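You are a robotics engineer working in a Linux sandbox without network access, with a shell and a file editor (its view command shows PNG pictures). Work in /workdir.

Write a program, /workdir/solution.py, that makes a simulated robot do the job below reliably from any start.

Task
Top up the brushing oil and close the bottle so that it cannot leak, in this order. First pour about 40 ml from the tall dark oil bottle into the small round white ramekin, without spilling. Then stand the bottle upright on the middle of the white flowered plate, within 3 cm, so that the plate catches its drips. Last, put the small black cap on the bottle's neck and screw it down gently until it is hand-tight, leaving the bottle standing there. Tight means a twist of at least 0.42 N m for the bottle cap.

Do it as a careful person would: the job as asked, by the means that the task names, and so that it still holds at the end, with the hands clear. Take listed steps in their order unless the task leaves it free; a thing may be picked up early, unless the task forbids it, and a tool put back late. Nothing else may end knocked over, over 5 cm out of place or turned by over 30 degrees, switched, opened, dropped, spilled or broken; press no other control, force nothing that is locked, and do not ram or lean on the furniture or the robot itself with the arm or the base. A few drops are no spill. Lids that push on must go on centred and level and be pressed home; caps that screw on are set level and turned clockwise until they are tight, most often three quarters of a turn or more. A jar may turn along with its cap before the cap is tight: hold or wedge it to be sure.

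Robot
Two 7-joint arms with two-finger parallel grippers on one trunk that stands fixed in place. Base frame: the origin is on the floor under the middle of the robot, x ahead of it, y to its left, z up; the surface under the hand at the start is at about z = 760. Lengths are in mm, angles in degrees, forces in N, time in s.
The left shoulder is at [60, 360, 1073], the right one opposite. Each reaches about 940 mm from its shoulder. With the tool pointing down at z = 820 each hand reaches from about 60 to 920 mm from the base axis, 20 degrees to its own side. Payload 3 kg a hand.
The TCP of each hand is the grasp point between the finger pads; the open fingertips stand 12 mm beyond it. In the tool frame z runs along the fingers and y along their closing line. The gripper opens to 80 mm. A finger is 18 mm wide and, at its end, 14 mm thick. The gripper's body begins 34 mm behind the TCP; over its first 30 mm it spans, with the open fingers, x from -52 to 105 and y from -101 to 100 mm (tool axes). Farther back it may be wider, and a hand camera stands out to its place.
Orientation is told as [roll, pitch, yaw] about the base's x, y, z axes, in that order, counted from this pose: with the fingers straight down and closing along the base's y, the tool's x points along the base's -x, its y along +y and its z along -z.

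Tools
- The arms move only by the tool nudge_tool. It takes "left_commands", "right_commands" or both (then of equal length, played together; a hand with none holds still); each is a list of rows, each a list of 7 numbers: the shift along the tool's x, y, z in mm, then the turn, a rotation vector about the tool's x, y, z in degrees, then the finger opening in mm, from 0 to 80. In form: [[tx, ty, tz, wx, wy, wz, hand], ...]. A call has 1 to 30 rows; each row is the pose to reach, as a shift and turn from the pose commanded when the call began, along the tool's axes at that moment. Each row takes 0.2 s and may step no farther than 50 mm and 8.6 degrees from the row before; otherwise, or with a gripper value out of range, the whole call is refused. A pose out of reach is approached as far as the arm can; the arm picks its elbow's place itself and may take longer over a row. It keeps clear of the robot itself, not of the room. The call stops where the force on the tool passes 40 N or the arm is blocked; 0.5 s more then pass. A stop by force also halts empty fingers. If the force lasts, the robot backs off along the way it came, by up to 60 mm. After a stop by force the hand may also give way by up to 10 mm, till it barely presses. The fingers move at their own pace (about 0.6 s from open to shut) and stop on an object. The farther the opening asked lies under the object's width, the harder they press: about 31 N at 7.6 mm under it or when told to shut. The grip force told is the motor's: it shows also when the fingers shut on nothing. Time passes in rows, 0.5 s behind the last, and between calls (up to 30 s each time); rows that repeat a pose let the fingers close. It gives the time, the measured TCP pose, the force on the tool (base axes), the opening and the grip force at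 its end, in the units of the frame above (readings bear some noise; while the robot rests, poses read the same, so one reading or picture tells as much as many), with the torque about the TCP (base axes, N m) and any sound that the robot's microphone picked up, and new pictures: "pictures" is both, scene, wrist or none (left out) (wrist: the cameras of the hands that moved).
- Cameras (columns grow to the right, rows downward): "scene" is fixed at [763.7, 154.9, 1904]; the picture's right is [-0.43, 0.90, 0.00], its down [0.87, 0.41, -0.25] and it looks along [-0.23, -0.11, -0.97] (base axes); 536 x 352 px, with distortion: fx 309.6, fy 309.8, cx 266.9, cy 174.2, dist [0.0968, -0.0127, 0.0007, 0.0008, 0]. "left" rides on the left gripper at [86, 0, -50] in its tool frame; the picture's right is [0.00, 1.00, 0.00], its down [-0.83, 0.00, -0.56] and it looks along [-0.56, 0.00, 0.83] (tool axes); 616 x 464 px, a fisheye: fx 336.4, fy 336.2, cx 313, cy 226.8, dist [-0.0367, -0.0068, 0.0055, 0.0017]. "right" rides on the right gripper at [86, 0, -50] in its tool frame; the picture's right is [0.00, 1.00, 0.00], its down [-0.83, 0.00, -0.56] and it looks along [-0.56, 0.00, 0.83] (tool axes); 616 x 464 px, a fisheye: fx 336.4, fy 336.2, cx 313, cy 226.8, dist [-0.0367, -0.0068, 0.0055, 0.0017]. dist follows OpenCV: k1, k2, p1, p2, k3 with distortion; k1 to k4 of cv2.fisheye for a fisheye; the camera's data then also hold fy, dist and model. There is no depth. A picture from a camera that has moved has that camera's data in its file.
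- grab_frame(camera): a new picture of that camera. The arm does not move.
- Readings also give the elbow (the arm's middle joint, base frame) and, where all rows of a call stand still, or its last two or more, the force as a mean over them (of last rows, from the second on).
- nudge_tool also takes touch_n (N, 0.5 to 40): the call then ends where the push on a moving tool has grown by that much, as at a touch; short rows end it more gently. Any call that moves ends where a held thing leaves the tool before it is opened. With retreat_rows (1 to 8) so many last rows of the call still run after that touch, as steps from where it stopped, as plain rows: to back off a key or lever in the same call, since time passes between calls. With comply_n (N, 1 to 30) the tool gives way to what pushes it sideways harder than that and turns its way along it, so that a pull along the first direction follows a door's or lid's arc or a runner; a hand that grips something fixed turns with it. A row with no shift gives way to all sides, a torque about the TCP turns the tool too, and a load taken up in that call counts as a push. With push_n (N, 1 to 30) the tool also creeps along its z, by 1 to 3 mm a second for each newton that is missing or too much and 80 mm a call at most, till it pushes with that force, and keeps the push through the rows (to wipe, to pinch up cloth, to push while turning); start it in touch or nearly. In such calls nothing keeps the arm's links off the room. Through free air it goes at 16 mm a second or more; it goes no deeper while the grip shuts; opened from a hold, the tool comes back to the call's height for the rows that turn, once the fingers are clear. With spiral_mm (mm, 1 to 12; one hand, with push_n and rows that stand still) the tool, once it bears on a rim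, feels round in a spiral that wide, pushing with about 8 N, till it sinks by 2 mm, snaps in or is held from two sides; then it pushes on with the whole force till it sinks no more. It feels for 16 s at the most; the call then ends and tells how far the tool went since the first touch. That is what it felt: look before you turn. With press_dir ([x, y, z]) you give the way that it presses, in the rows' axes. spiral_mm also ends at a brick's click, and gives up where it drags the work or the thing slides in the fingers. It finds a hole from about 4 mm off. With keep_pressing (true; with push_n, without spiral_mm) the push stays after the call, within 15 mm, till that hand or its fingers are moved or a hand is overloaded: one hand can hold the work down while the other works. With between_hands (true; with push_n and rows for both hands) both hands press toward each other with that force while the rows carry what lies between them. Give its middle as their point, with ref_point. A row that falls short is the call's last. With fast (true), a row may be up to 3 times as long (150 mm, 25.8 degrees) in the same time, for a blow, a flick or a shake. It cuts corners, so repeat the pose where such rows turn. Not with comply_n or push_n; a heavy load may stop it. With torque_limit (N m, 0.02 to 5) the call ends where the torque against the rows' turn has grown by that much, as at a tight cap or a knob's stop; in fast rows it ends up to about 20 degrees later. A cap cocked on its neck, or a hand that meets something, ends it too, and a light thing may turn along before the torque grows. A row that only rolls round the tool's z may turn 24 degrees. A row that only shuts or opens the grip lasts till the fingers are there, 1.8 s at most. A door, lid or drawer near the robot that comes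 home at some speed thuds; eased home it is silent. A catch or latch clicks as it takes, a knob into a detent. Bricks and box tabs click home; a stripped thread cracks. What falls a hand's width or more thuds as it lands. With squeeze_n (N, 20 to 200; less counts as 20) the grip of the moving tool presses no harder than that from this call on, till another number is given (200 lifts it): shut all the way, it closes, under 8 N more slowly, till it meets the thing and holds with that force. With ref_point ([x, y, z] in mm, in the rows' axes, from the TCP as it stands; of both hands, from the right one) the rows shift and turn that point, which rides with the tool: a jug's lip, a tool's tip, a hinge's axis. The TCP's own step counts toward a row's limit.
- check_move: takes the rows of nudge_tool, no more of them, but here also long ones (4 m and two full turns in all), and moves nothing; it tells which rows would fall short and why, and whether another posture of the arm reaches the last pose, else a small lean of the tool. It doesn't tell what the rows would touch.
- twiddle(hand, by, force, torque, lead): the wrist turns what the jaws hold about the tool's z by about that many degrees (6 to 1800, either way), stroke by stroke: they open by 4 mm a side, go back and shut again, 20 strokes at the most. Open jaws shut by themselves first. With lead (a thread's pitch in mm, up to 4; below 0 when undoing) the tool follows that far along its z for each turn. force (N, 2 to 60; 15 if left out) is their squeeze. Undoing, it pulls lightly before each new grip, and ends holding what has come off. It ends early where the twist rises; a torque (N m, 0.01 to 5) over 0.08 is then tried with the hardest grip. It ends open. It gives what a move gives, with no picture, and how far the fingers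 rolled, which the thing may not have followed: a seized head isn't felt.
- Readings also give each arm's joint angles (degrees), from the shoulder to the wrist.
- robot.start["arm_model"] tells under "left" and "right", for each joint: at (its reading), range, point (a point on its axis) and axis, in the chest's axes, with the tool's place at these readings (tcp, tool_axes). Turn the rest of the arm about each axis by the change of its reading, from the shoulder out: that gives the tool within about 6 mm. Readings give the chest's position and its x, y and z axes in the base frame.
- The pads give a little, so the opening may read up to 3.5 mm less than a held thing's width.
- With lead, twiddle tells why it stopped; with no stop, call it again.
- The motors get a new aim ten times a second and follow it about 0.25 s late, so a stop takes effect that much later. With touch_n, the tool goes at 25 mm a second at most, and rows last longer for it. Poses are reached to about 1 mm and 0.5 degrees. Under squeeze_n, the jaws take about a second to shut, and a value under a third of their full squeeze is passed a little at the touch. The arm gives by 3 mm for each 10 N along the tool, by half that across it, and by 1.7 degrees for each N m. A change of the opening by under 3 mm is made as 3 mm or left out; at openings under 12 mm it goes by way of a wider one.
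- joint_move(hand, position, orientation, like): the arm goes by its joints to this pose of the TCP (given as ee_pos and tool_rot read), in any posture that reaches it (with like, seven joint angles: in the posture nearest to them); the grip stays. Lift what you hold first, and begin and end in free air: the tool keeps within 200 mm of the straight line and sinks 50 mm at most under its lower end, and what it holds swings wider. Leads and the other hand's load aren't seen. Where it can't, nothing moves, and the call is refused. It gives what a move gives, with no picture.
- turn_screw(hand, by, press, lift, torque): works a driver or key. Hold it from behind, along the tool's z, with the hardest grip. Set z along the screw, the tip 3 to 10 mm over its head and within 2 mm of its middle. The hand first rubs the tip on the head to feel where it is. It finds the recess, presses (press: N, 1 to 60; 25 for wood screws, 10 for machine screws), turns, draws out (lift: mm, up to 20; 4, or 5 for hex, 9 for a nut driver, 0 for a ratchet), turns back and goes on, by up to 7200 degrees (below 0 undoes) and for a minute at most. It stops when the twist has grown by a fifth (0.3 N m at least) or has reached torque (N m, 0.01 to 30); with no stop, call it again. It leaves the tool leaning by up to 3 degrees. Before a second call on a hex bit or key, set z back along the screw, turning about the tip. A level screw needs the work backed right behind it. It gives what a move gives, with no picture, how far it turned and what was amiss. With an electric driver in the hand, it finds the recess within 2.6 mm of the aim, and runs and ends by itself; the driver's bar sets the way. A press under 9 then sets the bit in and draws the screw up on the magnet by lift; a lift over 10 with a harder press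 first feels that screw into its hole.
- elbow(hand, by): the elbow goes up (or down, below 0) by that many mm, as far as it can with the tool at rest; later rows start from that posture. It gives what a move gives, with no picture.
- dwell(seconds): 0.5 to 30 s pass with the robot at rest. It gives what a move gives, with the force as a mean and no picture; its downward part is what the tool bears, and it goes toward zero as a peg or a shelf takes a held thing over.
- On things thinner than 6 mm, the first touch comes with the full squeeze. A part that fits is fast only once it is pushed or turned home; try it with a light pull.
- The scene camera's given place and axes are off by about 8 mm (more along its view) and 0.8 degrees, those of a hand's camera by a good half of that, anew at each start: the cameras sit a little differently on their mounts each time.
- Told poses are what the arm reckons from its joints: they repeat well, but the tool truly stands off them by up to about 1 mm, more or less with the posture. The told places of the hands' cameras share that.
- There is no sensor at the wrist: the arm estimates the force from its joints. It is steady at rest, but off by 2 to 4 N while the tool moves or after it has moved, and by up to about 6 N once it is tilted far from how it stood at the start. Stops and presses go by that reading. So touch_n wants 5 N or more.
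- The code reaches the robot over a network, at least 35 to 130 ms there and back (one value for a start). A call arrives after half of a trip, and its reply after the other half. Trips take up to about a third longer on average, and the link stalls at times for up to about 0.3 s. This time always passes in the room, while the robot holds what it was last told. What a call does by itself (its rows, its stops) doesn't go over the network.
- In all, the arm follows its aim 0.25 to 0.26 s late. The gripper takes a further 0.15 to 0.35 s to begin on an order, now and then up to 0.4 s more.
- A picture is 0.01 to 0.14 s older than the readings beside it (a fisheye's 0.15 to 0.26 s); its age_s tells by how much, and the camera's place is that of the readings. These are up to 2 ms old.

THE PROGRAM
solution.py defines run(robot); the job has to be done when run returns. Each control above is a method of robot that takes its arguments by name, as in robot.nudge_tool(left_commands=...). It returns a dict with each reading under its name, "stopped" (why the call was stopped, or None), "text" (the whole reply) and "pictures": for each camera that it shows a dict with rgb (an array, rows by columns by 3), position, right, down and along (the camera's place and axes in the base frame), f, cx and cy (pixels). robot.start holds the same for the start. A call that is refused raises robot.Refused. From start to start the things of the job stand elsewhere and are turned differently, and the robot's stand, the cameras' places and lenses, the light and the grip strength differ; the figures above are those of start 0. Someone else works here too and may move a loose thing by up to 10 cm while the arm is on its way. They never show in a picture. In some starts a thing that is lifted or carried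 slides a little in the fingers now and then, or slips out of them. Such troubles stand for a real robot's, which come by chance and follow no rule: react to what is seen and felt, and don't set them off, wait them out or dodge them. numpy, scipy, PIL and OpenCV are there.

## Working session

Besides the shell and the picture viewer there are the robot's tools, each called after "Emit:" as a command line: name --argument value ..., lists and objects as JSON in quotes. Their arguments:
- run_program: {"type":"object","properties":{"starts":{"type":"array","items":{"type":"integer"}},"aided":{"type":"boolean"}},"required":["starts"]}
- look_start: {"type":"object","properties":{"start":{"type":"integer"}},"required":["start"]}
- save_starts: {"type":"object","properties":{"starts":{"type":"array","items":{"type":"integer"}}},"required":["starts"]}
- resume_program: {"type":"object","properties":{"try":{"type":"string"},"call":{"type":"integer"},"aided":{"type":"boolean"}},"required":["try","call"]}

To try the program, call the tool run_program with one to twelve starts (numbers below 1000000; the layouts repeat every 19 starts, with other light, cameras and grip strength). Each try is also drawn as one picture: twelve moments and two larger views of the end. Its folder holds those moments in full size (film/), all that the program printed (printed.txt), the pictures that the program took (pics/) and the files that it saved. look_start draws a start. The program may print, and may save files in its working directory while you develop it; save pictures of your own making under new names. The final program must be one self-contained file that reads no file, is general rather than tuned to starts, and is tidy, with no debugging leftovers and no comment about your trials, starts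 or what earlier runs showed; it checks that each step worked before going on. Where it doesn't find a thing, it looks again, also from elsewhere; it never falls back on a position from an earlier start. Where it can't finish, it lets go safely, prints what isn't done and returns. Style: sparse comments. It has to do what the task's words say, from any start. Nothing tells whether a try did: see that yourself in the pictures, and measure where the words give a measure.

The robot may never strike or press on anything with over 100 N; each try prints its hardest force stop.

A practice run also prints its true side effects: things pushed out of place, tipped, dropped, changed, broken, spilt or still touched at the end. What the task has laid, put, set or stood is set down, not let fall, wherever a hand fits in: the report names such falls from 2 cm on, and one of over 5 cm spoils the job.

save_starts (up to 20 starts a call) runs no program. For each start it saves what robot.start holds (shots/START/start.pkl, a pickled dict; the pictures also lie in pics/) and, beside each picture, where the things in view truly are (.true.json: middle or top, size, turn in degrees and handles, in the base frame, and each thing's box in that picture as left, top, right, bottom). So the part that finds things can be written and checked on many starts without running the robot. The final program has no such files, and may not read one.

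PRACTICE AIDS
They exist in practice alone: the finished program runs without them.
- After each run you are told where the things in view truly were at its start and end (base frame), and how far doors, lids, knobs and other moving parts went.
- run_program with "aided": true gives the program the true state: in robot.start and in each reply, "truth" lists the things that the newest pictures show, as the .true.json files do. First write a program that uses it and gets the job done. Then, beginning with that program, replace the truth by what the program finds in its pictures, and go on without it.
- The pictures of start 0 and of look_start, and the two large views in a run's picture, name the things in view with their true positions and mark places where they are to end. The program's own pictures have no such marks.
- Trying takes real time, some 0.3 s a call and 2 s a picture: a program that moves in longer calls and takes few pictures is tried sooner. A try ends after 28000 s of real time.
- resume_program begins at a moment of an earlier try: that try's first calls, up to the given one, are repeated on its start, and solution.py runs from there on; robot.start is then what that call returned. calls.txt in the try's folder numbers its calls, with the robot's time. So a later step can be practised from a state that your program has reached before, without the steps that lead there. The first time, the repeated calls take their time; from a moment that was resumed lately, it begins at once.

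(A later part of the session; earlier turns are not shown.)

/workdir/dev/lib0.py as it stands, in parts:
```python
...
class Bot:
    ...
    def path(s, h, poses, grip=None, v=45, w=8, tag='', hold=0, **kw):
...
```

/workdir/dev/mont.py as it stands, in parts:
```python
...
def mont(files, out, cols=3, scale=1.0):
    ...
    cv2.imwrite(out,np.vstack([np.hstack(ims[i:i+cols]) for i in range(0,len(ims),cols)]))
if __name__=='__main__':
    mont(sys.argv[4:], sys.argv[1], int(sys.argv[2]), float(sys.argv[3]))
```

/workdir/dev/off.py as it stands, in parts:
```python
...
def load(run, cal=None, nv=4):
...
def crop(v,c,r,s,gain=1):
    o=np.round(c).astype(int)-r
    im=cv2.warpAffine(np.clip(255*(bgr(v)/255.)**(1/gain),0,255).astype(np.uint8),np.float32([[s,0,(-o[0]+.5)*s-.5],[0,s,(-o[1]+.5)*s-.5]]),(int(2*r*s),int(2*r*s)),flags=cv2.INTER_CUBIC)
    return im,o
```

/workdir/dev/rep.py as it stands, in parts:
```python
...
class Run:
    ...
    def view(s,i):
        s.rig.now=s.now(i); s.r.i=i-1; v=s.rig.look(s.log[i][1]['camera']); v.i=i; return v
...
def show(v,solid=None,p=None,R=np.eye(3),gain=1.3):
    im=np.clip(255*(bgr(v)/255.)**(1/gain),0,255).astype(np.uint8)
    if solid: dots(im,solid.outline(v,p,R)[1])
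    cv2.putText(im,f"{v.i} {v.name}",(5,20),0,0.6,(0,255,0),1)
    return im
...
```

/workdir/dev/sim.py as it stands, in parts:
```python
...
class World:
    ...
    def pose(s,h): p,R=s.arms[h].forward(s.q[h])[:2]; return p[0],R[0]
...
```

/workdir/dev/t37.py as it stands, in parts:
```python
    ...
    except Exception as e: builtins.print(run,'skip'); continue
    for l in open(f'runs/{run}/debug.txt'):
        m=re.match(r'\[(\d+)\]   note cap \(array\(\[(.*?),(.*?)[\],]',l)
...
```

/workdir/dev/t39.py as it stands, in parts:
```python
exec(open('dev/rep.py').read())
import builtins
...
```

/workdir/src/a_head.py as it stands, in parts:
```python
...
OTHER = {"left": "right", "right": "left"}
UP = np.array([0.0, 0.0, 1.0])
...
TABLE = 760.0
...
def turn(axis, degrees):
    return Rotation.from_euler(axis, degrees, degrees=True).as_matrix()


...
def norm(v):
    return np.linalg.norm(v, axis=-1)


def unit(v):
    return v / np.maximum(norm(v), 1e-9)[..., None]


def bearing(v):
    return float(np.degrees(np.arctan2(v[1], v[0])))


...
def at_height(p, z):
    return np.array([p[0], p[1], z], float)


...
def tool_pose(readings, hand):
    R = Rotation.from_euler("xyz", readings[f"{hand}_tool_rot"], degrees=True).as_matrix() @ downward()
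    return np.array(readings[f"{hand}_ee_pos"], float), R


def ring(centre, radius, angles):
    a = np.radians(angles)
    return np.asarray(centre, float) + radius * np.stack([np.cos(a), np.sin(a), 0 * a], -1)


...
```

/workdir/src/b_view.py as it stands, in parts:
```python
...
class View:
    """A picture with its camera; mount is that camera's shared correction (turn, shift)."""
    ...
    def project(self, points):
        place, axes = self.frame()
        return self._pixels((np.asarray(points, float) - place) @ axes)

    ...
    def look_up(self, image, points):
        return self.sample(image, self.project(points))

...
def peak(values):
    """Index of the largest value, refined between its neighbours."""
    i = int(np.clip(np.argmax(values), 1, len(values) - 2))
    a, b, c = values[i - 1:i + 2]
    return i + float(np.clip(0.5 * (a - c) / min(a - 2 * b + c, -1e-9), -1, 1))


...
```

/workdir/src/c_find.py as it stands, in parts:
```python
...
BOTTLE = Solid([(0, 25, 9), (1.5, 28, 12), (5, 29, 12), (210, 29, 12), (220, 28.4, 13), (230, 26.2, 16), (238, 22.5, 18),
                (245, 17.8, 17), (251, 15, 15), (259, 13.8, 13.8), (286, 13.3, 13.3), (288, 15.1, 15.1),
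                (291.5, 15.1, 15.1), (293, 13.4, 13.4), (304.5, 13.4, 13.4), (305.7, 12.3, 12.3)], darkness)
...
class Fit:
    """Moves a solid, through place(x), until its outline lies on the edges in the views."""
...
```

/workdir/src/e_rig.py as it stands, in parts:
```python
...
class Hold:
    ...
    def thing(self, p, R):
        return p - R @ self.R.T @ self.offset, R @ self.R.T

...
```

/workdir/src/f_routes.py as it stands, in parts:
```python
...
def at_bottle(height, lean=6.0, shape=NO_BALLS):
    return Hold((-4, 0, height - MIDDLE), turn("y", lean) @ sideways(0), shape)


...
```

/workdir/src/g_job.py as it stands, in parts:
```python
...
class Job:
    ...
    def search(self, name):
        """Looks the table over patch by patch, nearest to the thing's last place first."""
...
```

View /workdir/tmp/a.png

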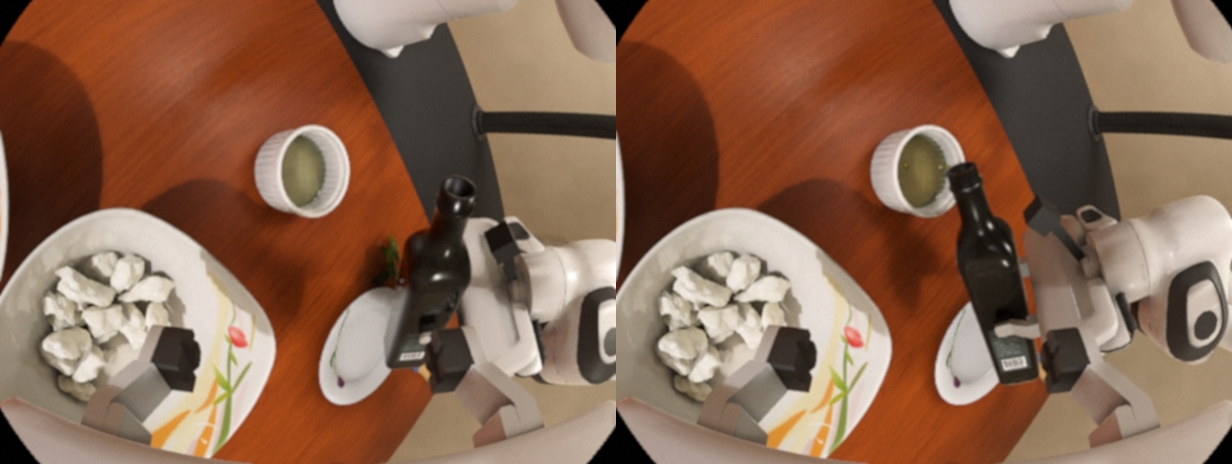

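```bash
cd /workdir && export OMP_NUM_THREADS=1 OPENBLAS_NUM_THREADS=1; cat dev/mont.py; cat > dev/t40.py <<'EOF'
exec(open('dev/rep.py').read())
import re
def pour_views(run):
    r=Run(run); txt=open(f'runs/{run}/debug.txt').read().split('\n'); tips=[]; ram=None
    for l in txt:
        if m:=re.match(r'\[(\d+)\]   tip (\S+) (\S+) (\S+)',l): tips.append((int(m[1]),float(m[2]),float(m[3]),float(m[4])))
        elif not tips and (m:=re.search(r'note ramekin \(array\(\[([^\]]*)\]',l)): ram=at_height([float(x) for x in m[1].split(',')],TABLE)
    return r,ram,tips
if __name__=='__main__' and sys.argv[0].endswith('t40.py'):
    r,ram,tips=pour_views(sys.argv[1]); ims=[]
    for i,tilt,t,ml in [tips[0],*tips[-23::2]]:
        v=r.view(i); im,o=crop(v,v.project(ram+30*UP),52,3.5); cv2.putText(im,f"{i} {ml}",(5,20),0,0.6,(0,255,0),1); ims.append(im)
    cv2.imwrite('tmp/a.png',np.vstack([np.hstack(ims[k:k+4]) for k in (0,5,9)]))
EOF
python3 dev/t40.py 025_start100 >/dev/null
```

```text
import sys, glob, cv2, numpy as np, os
def mont(files, out, cols=3, scale=1.0):
    ims=[]
    for f in files:
        im=cv2.imread(f) if isinstance(f,str) else f
        if isinstance(f,str):
            c=np.zeros((464,616,3),np.uint8); c[:im.shape[0],:im.shape[1]]=im[:464,:616]; im=c
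            cv2.putText(im,os.path.basename(f)[:-4],(5,20),0,0.6,(0,255,0),1)
        ims.append(cv2.resize(im,None,fx=scale,fy=scale,interpolation=cv2.INTER_AREA if scale<1 else cv2.INTER_CUBIC))
    while len(ims)%cols: ims.append(np.zeros_like(ims[0]))
    cv2.imwrite(out,np.vstack([np.hstack(ims[i:i+cols]) for i in range(0,len(ims),cols)]))
if __name__=='__main__':
    mont(sys.argv[4:], sys.argv[1], int(sys.argv[2]), float(sys.argv[3]))
```

View /workdir/tmp/a.png

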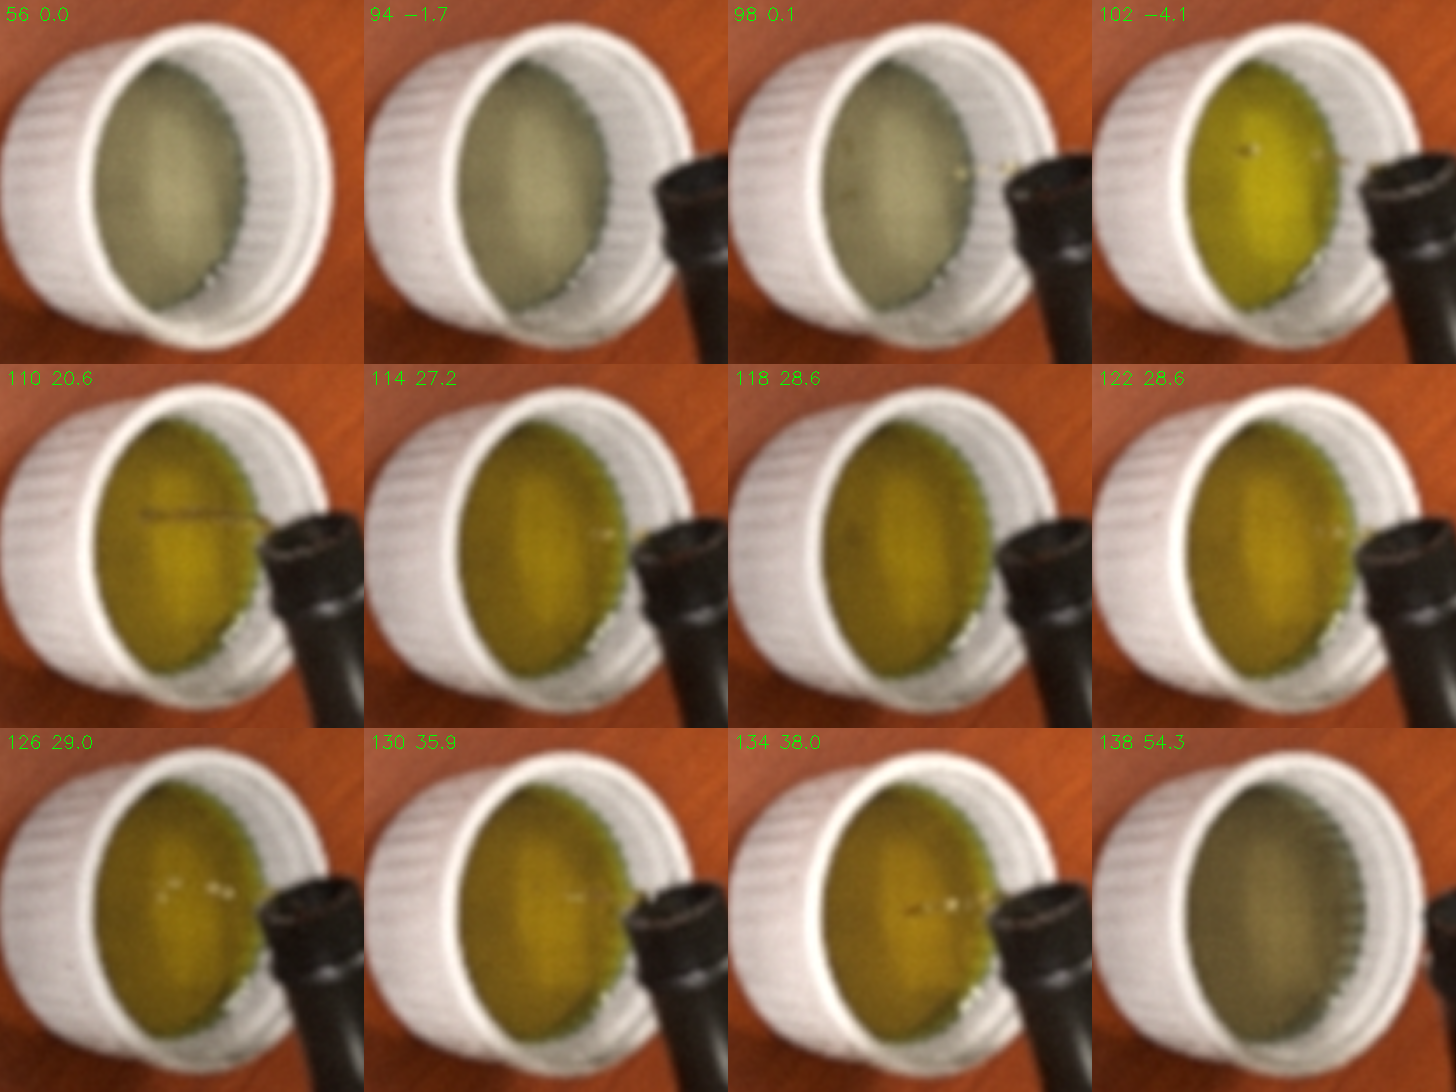

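```bash
cd /workdir && export OMP_NUM_THREADS=1 OPENBLAS_NUM_THREADS=1; cat > dev/t41.py <<'EOF'
exec(open('dev/t40.py').read())
# cache unwrapped walls of all logged pours
import builtins
for run in sys.argv[1:]:
    f=f'tmp/wall_{run}.pkl'
    if os.path.exists(f): continue
    try:
        print=lambda *a:None
        r,ram,tips=pour_views(run)
        vs=[r.view(t[0]) for t in tips]
        for v in vs: v.rgb=v.rgb.astype(np.uint8); v.clear=vs[0].clear
        pickle.dump(dict(ram=ram,tips=tips,views=[v.__dict__ for v in vs]),open(f,'wb'))
    except Exception as e: builtins.print(run,repr(e))
EOF
(python3 dev/t41.py $(ls runs | grep -E '^(021|024)') &) ; python3 dev/t41.py $(ls runs | grep -E '^(025|019)'); sleep 45; ls tmp/wall_* | wc -l
```

```text
32
```

```bash
cd /workdir && export OMP_NUM_THREADS=1 OPENBLAS_NUM_THREADS=1; cat > dev/walls.py <<'EOF'
exec(open('dev/rep.py').read())
def wall(run):
    d=pickle.load(open(f'tmp/wall_{run}.pkl','rb')); vs=[]
    for s in d['views']:
        v=View.__new__(View); v.__dict__=s; v.rgb=v.rgb.astype(np.float32); vs.append(v)
    return d['ram'],d['tips'],vs
RUNS=sorted(f[9:-4] for f in glob.glob('tmp/wall_*.pkl'))
EOF
cat > dev/t42.py <<'EOF'
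exec(open('dev/walls.py').read())
rows=[]
for run in sys.argv[1:]:
    ram,tips,vs=wall(run); ims=[]
    ang=bearing(ram-vs[0].place)+np.arange(-70,71,1.); H=np.arange(34,6,-.2)
    W=(ring(ram,38,ang)[:,None]+H[:,None]*UP).transpose(1,0,2)
    for k in (0,-16,-12,-9,-7,-5,-3,-2,-1):
        im=vs[k].look_up(vs[k].rgb,W)[0][...,::-1].astype(np.uint8).copy(); im=cv2.resize(im,(160,210))
        for z in (10,15,20,25,30): im[int((34-z)*7.5),::6]=(0,0,255)
        cv2.putText(im,f"{tips[k][3]}",(5,205),0,0.5,(0,255,0),1); ims.append(im)
    rows.append(np.hstack(ims)); print(run,np.degrees(np.arccos(unit(vs[0].place-ram)[2])).round(),norm(vs[0].place-ram).round())
cv2.imwrite('tmp/a.png',np.vstack(rows))
EOF
python3 dev/t42.py 025_start100 025_start107 025_start109 025_start110 025_start104
```

```text
025_start100 36.0 360.0
025_start107 37.0 346.0
025_start109 35.0 363.0
025_start110 36.0 347.0
025_start104 46.0 348.0
```

View /workdir/tmp/a.png

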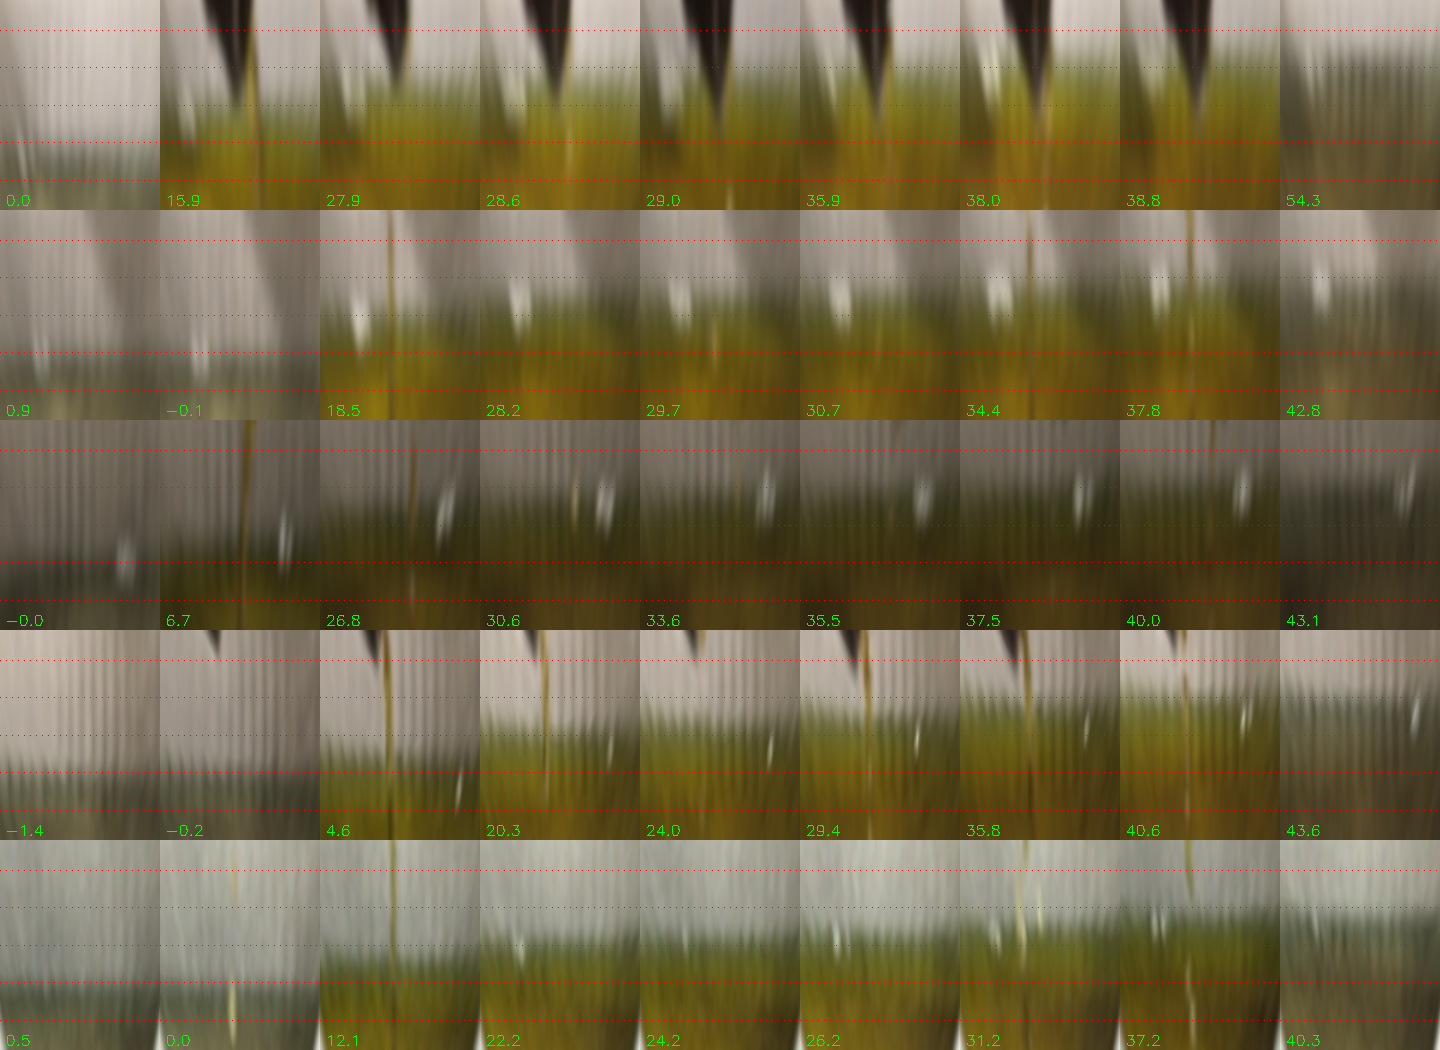

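```bash
cd /workdir && export OMP_NUM_THREADS=1 OPENBLAS_NUM_THREADS=1; cat > dev/t43.py <<'EOF'
exec(open('dev/walls.py').read())
H=np.arange(4,40,.2); ANG=np.arange(-70,71,2.)
if not os.path.exists('tmp/unwrapped.pkl'):
    D={}
    for run in RUNS:
        ram,tips,vs=wall(run); W=ring(ram,38,bearing(ram-vs[0].place)+ANG)[:,None]+H[:,None]*UP
        D[run]=dict(tips=np.array(tips),im=np.array([v.look_up(cv2.GaussianBlur(v.rgb,(0,0),.7),W)[0] for v in vs]),zen=np.degrees(np.arccos(unit(vs[0].place-ram)[2])),d=norm(vs[0].place-ram))
    pickle.dump(D,open('tmp/unwrapped.pkl','wb'))
D=pickle.load(open('tmp/unwrapped.pkl','rb'))
def series(im,shade,half,how):
    out=[]; lev=None
    for x in im:
        r=ndimage.gaussian_filter1d(shade(x[abs(ANG)<=half]),3,axis=1,order=1)
        if lev is None: lev=H[np.argmax(np.median(r,0)*(H<33))]
        win=abs(H-lev-1)<4.5
        if how=='old':
            l=np.sort(np.interp([peak(a) for a in r*win],range(len(H)),H)); lev=l[len(l)//4:-len(l)//4].mean()
        else:
            near=abs(H-lev-1.5)<5.5
            u=unit(r[:,near]); typ=np.median(u,0); like=u@unit(typ)
            if how[0]=='k':
                keep=like>=np.median(like); like=u@unit(u[keep].mean(0)); keep=like>=np.percentile(like,40); prof=np.zeros(len(H)); prof[near]=u[keep].mean(0)
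            else: prof=np.median(r,0)*near
            w=np.maximum(prof-float(how[1:])*prof.max(),0); lev=w@H/w.sum()
        out.append(lev)
    return np.array(out)*np.pi*38**2/1000
SH={'logb':lambda x:np.log(x[...,2]+20),'b':lambda x:x[...,2],'g':lambda x:x[...,1],'r':lambda x:x[...,0],'m':lambda x:x.mean(-1),'m2':lambda x:x.mean(-1)**2}
def live(d):
    x=d['im'][:,25:45,10:25].mean((1,2)); s=x[:,2]/x[:,1]; return s<0.62*s[0]
if __name__=='__main__' and sys.argv[0].endswith('t43.py'):
  for sh,half,how in [('logb',46,'old'),('m',66,'old')]+[(s,66,h) for s in ('b','g','r','m','m2') for h in ('m.6','k.6','k.4')]+[('m',56,'k.6')]:
    M=[]
    for run,d in D.items():
        v=series(d['im'],SH[sh],half,how); k=np.argmax(live(d)); v-=np.median(v[:k-1])
        M.append([v[:k-1].std(),v[k],v[-1]-v[-2],np.sqrt(np.mean(np.diff(v[k+4:-1],3)**2)/20),v[-1],np.diff(v[k:-1]).min()])
    M=np.array(M); print(f"{sh:5}{half} {how:4} still {M[:,0].mean():.2f}/{M[:,0].max():.2f} onset {M[:,1].mean():.1f}/{M[:,1].min():.1f} end {M[:,2].mean():.1f}±{M[:,2].std():.1f}/{M[:,2].max():.1f} rough {np.nanmean(M[:,3]):.2f}/{np.nanmax(M[:,3]):.2f} back {M[:,5].min():.1f} final {M[:,4].mean():.1f}±{M[:,4].std():.1f}")
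EOF
python3 dev/t43.py 2>&1 | tail -22
```

```text
logb 46 old  still 2.13/15.67 onset -0.2/-5.1 end 2.3±2.7/15.5 rough 0.52/2.91 back -6.9 final 41.3±3.0
m    66 old  still 2.24/16.90 onset 3.1/-2.5 end -0.7±1.3/5.4 rough 0.43/1.71 back -2.5 final 41.6±3.0
b    66 m.6  still 2.18/16.19 onset 1.8/-2.4 end 0.3±1.1/4.6 rough 0.40/0.89 back -1.6 final 41.5±3.0
b    66 k.6  still 2.22/16.31 onset 1.8/-2.2 end 0.1±0.9/2.7 rough 0.40/0.70 back -1.2 final 41.5±3.1
b    66 k.4  still 2.21/16.07 onset 1.6/-2.3 end 0.3±0.8/2.6 rough 0.39/0.68 back -1.1 final 41.4±3.1
g    66 m.6  still 2.24/16.88 onset 3.6/-2.4 end -1.3±0.8/0.4 rough 0.46/0.91 back -3.4 final 41.5±3.0
g    66 k.6  still 2.29/16.96 onset 3.6/-2.4 end -1.4±0.8/0.8 rough 0.48/1.03 back -3.6 final 41.4±3.1
g    66 k.4  still 2.30/16.70 onset 3.4/-3.0 end -1.3±0.8/1.1 rough 0.46/0.83 back -3.5 final 41.2±3.1
r    66 m.6  still 2.25/16.93 onset 3.9/-2.0 end -1.6±0.7/-0.2 rough 0.46/1.33 back -3.6 final 41.5±3.0
r    66 k.6  still 2.29/17.07 onset 3.8/-2.2 end -1.7±0.7/-0.8 rough 0.49/1.49 back -4.6 final 41.4±3.1
r    66 k.4  still 2.29/16.83 onset 3.8/-2.1 end -1.7±0.7/-0.6 rough 0.48/1.30 back -3.8 final 41.2±3.1
m    66 m.6  still 2.22/16.65 onset 3.0/-2.3 end -0.9±0.8/1.3 rough 0.43/0.79 back -2.3 final 41.5±3.0
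m    66 k.6  still 2.26/16.75 onset 3.0/-2.5 end -0.9±0.7/0.8 rough 0.43/0.86 back -2.6 final 41.4±3.1
m    66 k.4  still 2.26/16.50 onset 2.9/-2.5 end -0.8±0.7/1.1 rough 0.42/0.69 back -2.4 final 41.3±3.0
m2   66 m.6  still 2.27/16.84 onset 3.5/-1.9 end -1.2±0.8/0.9 rough 0.47/0.94 back -3.2 final 41.7±3.0
m2   66 k.6  still 2.29/17.02 onset 3.6/-2.3 end -1.3±0.7/0.1 rough 0.46/1.16 back -3.2 final 41.7±3.2
m2   66 k.4  still 2.36/16.35 onset 3.2/-2.6 end -1.1±0.7/0.3 rough 0.46/0.91 back -2.6 final 41.3±3.4
m    56 k.6  still 2.26/16.75 onset 3.1/-2.3 end -0.8±1.1/4.1 rough 0.48/1.63 back -2.7 final 41.4±3.1
```

```bash
cd /workdir && export OMP_NUM_THREADS=1 OPENBLAS_NUM_THREADS=1; sed -i 's/return s<0.62\*s\[0\]/return s<(s[0]+s.min())\/2/' dev/t43.py; python3 dev/t43.py 2>&1 | grep -E 'old|k.4'; cat > dev/t44.py <<'EOF'
exec(open('dev/t43.py').read())
np.set_printoptions(precision=0)
for run,d in D.items():
    v=series(d['im'],SH['b'],66,'k.4'); k=np.argmax(live(d)); z=np.median(v[:k-1]); 
    print(run[-8:],f"z{d['zen']:.0f} d{d['d']:.0f} zero {z/4.536:.1f} first {v[0]-z:.1f} old {d['tips'][-1,3]:.0f} onset {d['tips'][k,1]:.1f}",' '.join(f'{x:.0f}' for x in (v-z)[k:]))
EOF
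python3 dev/t44.py
```

```text
logb 46 old  still 0.43/0.67 onset 0.1/-5.1 end 2.3±2.7/15.5 rough 0.53/2.91 back -6.9 final 41.4±3.0
m    66 old  still 0.42/0.72 onset 3.7/2.0 end -0.7±1.3/5.4 rough 0.45/1.71 back -2.5 final 41.7±3.0
b    66 k.4  still 0.45/0.67 onset 1.9/-0.5 end 0.3±0.8/2.6 rough 0.39/0.86 back -0.7 final 41.4±3.0
g    66 k.4  still 0.50/0.86 onset 4.0/2.4 end -1.3±0.8/1.1 rough 0.46/0.94 back -3.5 final 41.3±3.0
r    66 k.4  still 0.46/0.71 onset 4.4/2.5 end -1.7±0.7/-0.6 rough 0.48/1.30 back -3.8 final 41.3±3.0
m    66 k.4  still 0.46/0.66 onset 3.4/1.4 end -0.8±0.7/1.1 rough 0.43/0.94 back -2.4 final 41.3±3.0
m2   66 k.4  still 0.59/1.55 onset 3.7/1.7 end -1.1±0.7/0.3 rough 0.45/1.06 back -2.2 final 41.4±3.3
_start13 z44 d311 zero 14.7 first 0.7 old 41 onset 85.6 2 3 8 14 19 22 25 26 27 28 32 36 39 41 41
9_start4 z36 d352 zero 15.3 first -0.9 old 42 onset 87.3 5 11 15 19 21 22 25 26 30 33 36 37 37 38 39 39 40 42 42
_start39 z37 d352 zero 15.6 first 0.3 old 40 onset 87.4 2 5 10 16 21 23 27 30 32 34 36 37 39 40 39
_start40 z45 d283 zero 14.7 first 0.1 old 44 onset 91.1 1 6 12 20 26 29 31 32 33 34 34 36 37 40 43 44
_start44 z36 d344 zero 15.0 first -0.8 old 41 onset 87.8 2 6 14 20 22 25 27 28 30 30 34 37 39 40
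_start47 z47 d352 zero 14.1 first 1.1 old 44 onset 87.3 1 2 9 19 26 28 30 33 35 37 39 39 40 42 43 43 43 45 45
_start50 z35 d355 zero 15.3 first -0.1 old 44 onset 88.4 0 4 10 22 27 30 32 33 33 32 33 34 34 36 38 40 41 43 43
_start54 z46 d293 zero 14.9 first -0.1 old 40 onset 87.8 2 7 13 21 25 27 27 27 28 30 32 34 36 37 39 41 40
_start59 z44 d282 zero 14.9 first -0.1 old 39 onset 87.8 2 6 10 16 20 24 26 29 31 33 35 36 38 38 39 40 39
_start60 z36 d366 zero 15.1 first -1.3 old 40 onset 87.3 3 7 13 19 24 27 30 32 34 35 36 37 38 38 39 41 40
_start62 z36 d356 zero 14.9 first 0.5 old 41 onset 88.4 3 7 13 18 22 26 29 32 34 37 39 40 41 41
_start64 z36 d354 zero 15.5 first -0.6 old 40 onset 90.6 2 7 15 20 27 28 30 30 31 31 31 32 32 35 38 39
_start65 z32 d241 zero 15.3 first 0.4 old 42 onset 87.3 1 5 9 14 18 21 25 28 31 32 33 33 34 35 36 39 40 42 43
_start66 z47 d353 zero 15.0 first 0.6 old 40 onset 87.4 2 4 9 15 20 24 25 26 27 28 29 32 36 40 40
_start67 z47 d343 zero 14.6 first -0.2 old 42 onset 92.8 2 6 11 19 24 28 29 30 32 33 34 36 39 42 42
_start68 z47 d346 zero 15.4 first -1.9 old 38 onset 89.4 1 5 10 16 20 25 25 28 28 31 31 32 35 38 38
_start71 z36 d354 zero 15.6 first -0.6 old 40 onset 88.4 3 8 12 17 22 26 28 30 31 31 33 35 39 39
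_start72 z47 d348 zero 14.9 first 0.0 old 40 onset 88.9 2 5 11 17 22 25 27 29 31 33 33 34 37 38 40 40
_start74 z35 d292 zero 15.7 first 1.1 old 40 onset 87.8 2 6 12 17 21 23 26 27 31 34 36 38 40 40
_start75 z47 d348 zero 15.3 first -1.1 old 40 onset 87.3 2 3 8 14 19 23 25 28 29 29 31 33 37 39 40
start100 z36 d360 zero 14.2 first 0.6 old 54 onset 88.9 -0 1 5 14 23 31 36 36 37 38 38 39 40 41 42 45 48 51 53 55
start101 z36 d354 zero 14.8 first 0.8 old 41 onset 86.4 1 4 8 14 18 22 26 28 30 32 33 34 35 36 38 40 41
start102 z35 d361 zero 15.9 first -0.4 old 41 onset 87.8 2 3 10 15 20 23 24 27 29 29 31 33 35 38 40 39
start103 z35 d301 zero 14.6 first -1.0 old 39 onset 87.5 2 7 10 14 20 24 27 28 30 30 31 32 33 34 36 39 38
start104 z46 d348 zero 14.7 first 0.9 old 40 onset 86.7 2 5 11 15 20 25 25 27 27 29 29 31 35 41 42
start105 z47 d342 zero 14.8 first 0.3 old 41 onset 89.5 2 9 16 21 24 26 27 29 30 32 35 37 39 42 41
start106 z47 d350 zero 14.7 first -0.4 old 41 onset 92.8 2 5 12 20 25 27 28 29 30 31 32 36 38 40 43 42
start107 z37 d346 zero 14.8 first 1.1 old 43 onset 88.4 2 7 13 22 29 31 32 32 33 33 34 35 38 41 42
start108 z34 d297 zero 15.7 first -0.7 old 41 onset 87.8 4 10 17 22 25 27 29 31 32 34 35 35 36 38 39 42
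start109 z35 d363 zero 16.1 first -0.1 old 43 onset 87.0 1 4 8 16 19 25 28 30 32 33 34 35 36 37 39 39 42 43
start110 z36 d347 zero 15.3 first -0.9 old 44 onset 88.4 3 8 14 21 23 27 27 28 32 35 39 43 44
start111 z47 d348 zero 15.1 first 0.6 old 39 onset 95.0 2 6 12 17 22 24 26 28 30 32 33 35 37 40 40
```

```bash
cd /workdir && for r in 025_start111 025_start106 024_start67 021_start40 024_start64; do echo == $r; grep held runs/$r/debug.txt | cut -c1-90; grep ' tip ' runs/$r/debug.txt | tail -18 | awk '{printf "%s/%.0f ", $3,$5}'; echo; done; python3 - <<'EOF'
import pickle,glob,re
for f in sorted(glob.glob('/workdir/runs/02[14]*/log.pkl')):
    L=pickle.load(open(f,'rb')); T=re.findall(r'\[(\d+)\]   tip (\S+) \S+ (\S+)',open(f[:-7]+'debug.txt').read())
    i,t,ml=next(x for x in T if float(x[2])>4)
    print(f[-15:-8],t,[x['tilt'] for x in L[int(i)][2]['truth'] if 'oil bottle' in x['name']],T[-2][1],end='; ')
EOF
```

```text
== 025_start111
[38]   held [136.    5.7   1.6  -0.2  -4.1] [0.97] 150
[40]   held [135.2   5.4   1.5  -0.1  -4.6] [0.98] 161
[54]   held [133.7   4.4   1.2  -0.9  -1.9] [0.81, 0.68, 0.59, 0.28, 0.35] 148
[165]   held [139.9   8.8   0.5  -9.4  -0.9] [0.93] 148
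[167]   held [139.9   8.8   0.2  -0.1   0.2] [0.97] 143
93.34/-0 93.89/-0 94.44/0 94.99/1 95.54/4 95.78/10 95.59/15 95.25/20 95.08/22 95.08/24 95.22/26 95.32/28 95.39/30 95.46/31 95.55/33 95.6/35 95.51/38 88.51/39 
== 025_start106
[36]   held [137.5   1.   -4.5   0.3  -5.5] [0.97] 186
[38]   held [135.8   2.4  -4.   -0.1  -5. ] [0.98] 178
[51]   held [144.6   8.8   4.5  -3.4   0.1] [0.85, 0.83, 0.77, 0.56, 0.58] 178
[156]   held [139.4  13.5  -2.5  -6.8   1.9] [0.94] 152
[158]   held [140.9  14.8  -4.5  -0.6   9. ] [0.72, 0.84, 0.52, 0.29, 0.32] 144
91.69/-1 92.24/-1 92.79/-0 93.34/3 93.55/10 93.36/17 93.0/22 92.69/25 92.61/26 92.77/27 93.02/28 93.23/28 93.48/30 93.61/33 93.49/36 93.39/37 93.38/40 86.38/41 
== 024_start67
[39]   held [135.5   4.5   1.3  -0.2  -2.6] [0.95] 145
[41]   held [134.7   4.    0.5  -0.1  -3.5] [0.96] 161
[53]   held [142.    2.5  -2.9  -5.8   9. ] [0.94] 131
[157]   held [152.7   7.6  -0.2 -11.2   1.7] [0.92] 177
[159]   held [152.9   7.3   1.8   0.   -1.9] [0.88] 153
91.14/-0 91.69/0 92.24/-0 92.79/-0 93.34/3 93.59/8 93.58/17 93.27/22 92.91/26 92.81/27 92.93/28 93.16/30 93.33/31 93.48/32 93.63/34 93.66/37 93.57/40 86.57/42 
== 021_start40
[57]   held [134.9   4.4  -2.9  -0.4   0.4] [0.93] 147
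[59]   held [134.8   4.   -2.1  -0.    0.2] [0.95] 126
[76]   held [134.5   3.4  -0.   -8.3  -0.8] [0.8, 0.2, 0.19, 0.24, 0.3] 57
[175]   held [134.8   3.9  -2.2  -2.3   4.1] [0.92] 148
[177]   held [135.8   3.7  -3.    0.    2.9] [0.94] 145
90.04/-0 90.59/0 91.14/0 91.69/4 91.94/11 91.82/18 91.45/25 91.11/28 90.98/29 91.09/31 91.2/31 91.33/32 91.47/33 91.62/34 91.77/36 91.81/38 91.79/42 84.79/44 
== 024_start64
[37]   held [134.1   5.3  -4.5  -0.2   9. ] [0.93] 167
[39]   held [132.9   4.7  -2.8   0.    7.5] [0.89] 164
[51]   held [134.9   7.9   4.2  -2.7   0.7] [0.93] 113
[151]   held [133.3   7.8  -4.4  -2.    9. ] [0.68, 0.69, 0.48, 0.36, 0.31] 118
[153]   held [134.3   6.1  -4.5   0.3   9. ] [0.77, 0.78, 0.44, 0.36, 0.35] 132
89.46/0 90.01/1 90.56/0 91.11/5 91.32/14 90.87/19 90.43/26 90.01/28 89.76/30 89.85/30 89.97/30 90.22/31 90.47/31 90.68/32 90.85/31 91.09/34 91.17/38 84.17/40 
start39 87.97 [88] 88.18; start40 91.69 [89] 91.79; start44 88.39 [88] 88.32; start47 88.39 [88] 88.35; start50 89.49 [89] 88.84; start54 88.39 [88] 88.21; start59 88.39 [88] 88.37; start60 87.84 [88] 87.87; start62 88.94 [87] 88.8; start64 91.11 [90] 91.17; start65 88.09 [88] 88.2; start66 88.18 [88] 88.08; start67 93.59 [90] 93.57; start68 89.99 [89] 90.08; start71 88.64 [88] 89.23; start72 89.74 [90] 89.59; start74 88.39 [88] 88.12; start75 88.09 [88] 88.12; 
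```

```bash
cd /workdir && export OMP_NUM_THREADS=1 OPENBLAS_NUM_THREADS=1; cat > dev/t45.py <<'EOF'
exec(open('dev/t40.py').read())
import builtins
np.set_printoptions(precision=0)
ims=[]
for run in sys.argv[1:]:
    r,ram,tips=pour_views(run); x=np.array([136,4,0,0,0.]); out=[]
    for n,(i,tilt,t,ml) in enumerate([(tips[0][0]-4,66,0,0)]+tips[::3]):
        v=r.view(i); hand=OTHER[v.name]; pose=tool_pose(r.now(i),hand); axes=at_bottle(134).thing(*pose)[1]
        def place(x):
            swung=axes@turn('y',x[3]); return pose[0]+swung@[x[1],x[2],-x[0]],swung@turn('z',x[4])
        t0=time.time(); f=Fit(BOTTLE,[v],place,x*[1,0,0,1,0]+[0,4,0,0,0],[15,5,1.5,4,3],(12,6,3,2)); x=f.x
        out.append(f"{tilt:.0f}:{x[0]:.0f},{x[1]:.0f},{x[3]:.1f}({f.support:.2f})")
        if n in (0,6,13): ims.append(show(v,BOTTLE,f.p,f.R))
    builtins.print(run,'grip',r.now(i)[hand+'_grasp_force'],round(time.time()-t0,2),*out)
mont(ims,'tmp/a.png',3,.8)
EOF
python3 dev/t45.py 025_start100 025_start111 025_start106 024_start67
```

```text
025_start100 grip 28.4 0.06 66:140,-0,2.5(0.50) 68:144,-2,2.7(0.54) 73:144,2,0.3(0.84) 78:144,3,0.2(0.90) 81:144,3,0.2(0.93) 83:144,4,0.3(0.93) 85:144,4,0.3(0.91) 87:144,4,0.3(0.98) 88:144,4,0.1(0.99) 90:144,4,0.3(0.99) 90:144,4,0.2(0.98) 89:144,4,0.4(0.98) 90:143,4,0.2(0.99) 90:144,4,0.2(0.98) 90:143,4,0.2(0.97)
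025_start111 grip 29.2 0.06 66:134,4,-1.3(0.81) 68:133,5,-1.5(0.79) 73:135,4,-1.7(0.61) 78:135,4,-9.6(0.81) 81:134,4,-9.7(0.82) 83:134,4,-9.8(0.83) 85:135,4,-10.0(0.82) 87:135,4,-9.9(0.77) 88:135,4,-9.8(0.78) 90:135,4,-9.9(0.77) 92:135,5,-9.8(0.85) 93:134,4,-9.9(0.87) 95:134,4,-9.9(0.83) 96:134,4,-9.9(0.85) 95:134,4,-10.0(0.84) 95:134,4,-10.0(0.85) 96:133,4,-9.9(0.87)
025_start106 grip 27.2 0.05 66:145,9,-3.3(0.84) 68:144,11,-3.7(0.81) 73:142,11,-3.4(0.83) 78:142,12,-3.9(0.88) 81:142,14,-7.0(0.90) 83:143,14,-8.8(0.91) 85:143,15,-9.0(0.91) 87:142,15,-8.9(0.92) 88:142,15,-9.1(0.91) 90:143,16,-9.0(0.87) 92:142,15,-8.9(0.89) 93:141,15,-9.4(0.91) 93:143,15,-8.7(0.91) 93:142,16,-8.9(0.90) 93:143,16,-8.9(0.90) 93:142,15,-8.9(0.90)
024_start67 grip 30.6 0.06 66:142,2,-6.0(0.93) 68:142,3,-6.0(0.95) 73:142,3,-6.0(0.80) 78:142,0,-4.4(0.66) 81:142,3,-5.6(0.78) 83:142,2,-5.1(0.74) 85:142,4,-5.7(0.84) 87:143,5,-11.2(0.62) 88:143,3,-10.5(0.72) 90:142,4,-10.8(0.74) 92:143,4,-10.9(0.75) 93:144,1,-9.2(0.69) 93:142,3,-10.1(0.78) 93:142,1,-9.2(0.77) 93:142,2,-9.7(0.65) 94:142,4,-10.8(0.77)
```

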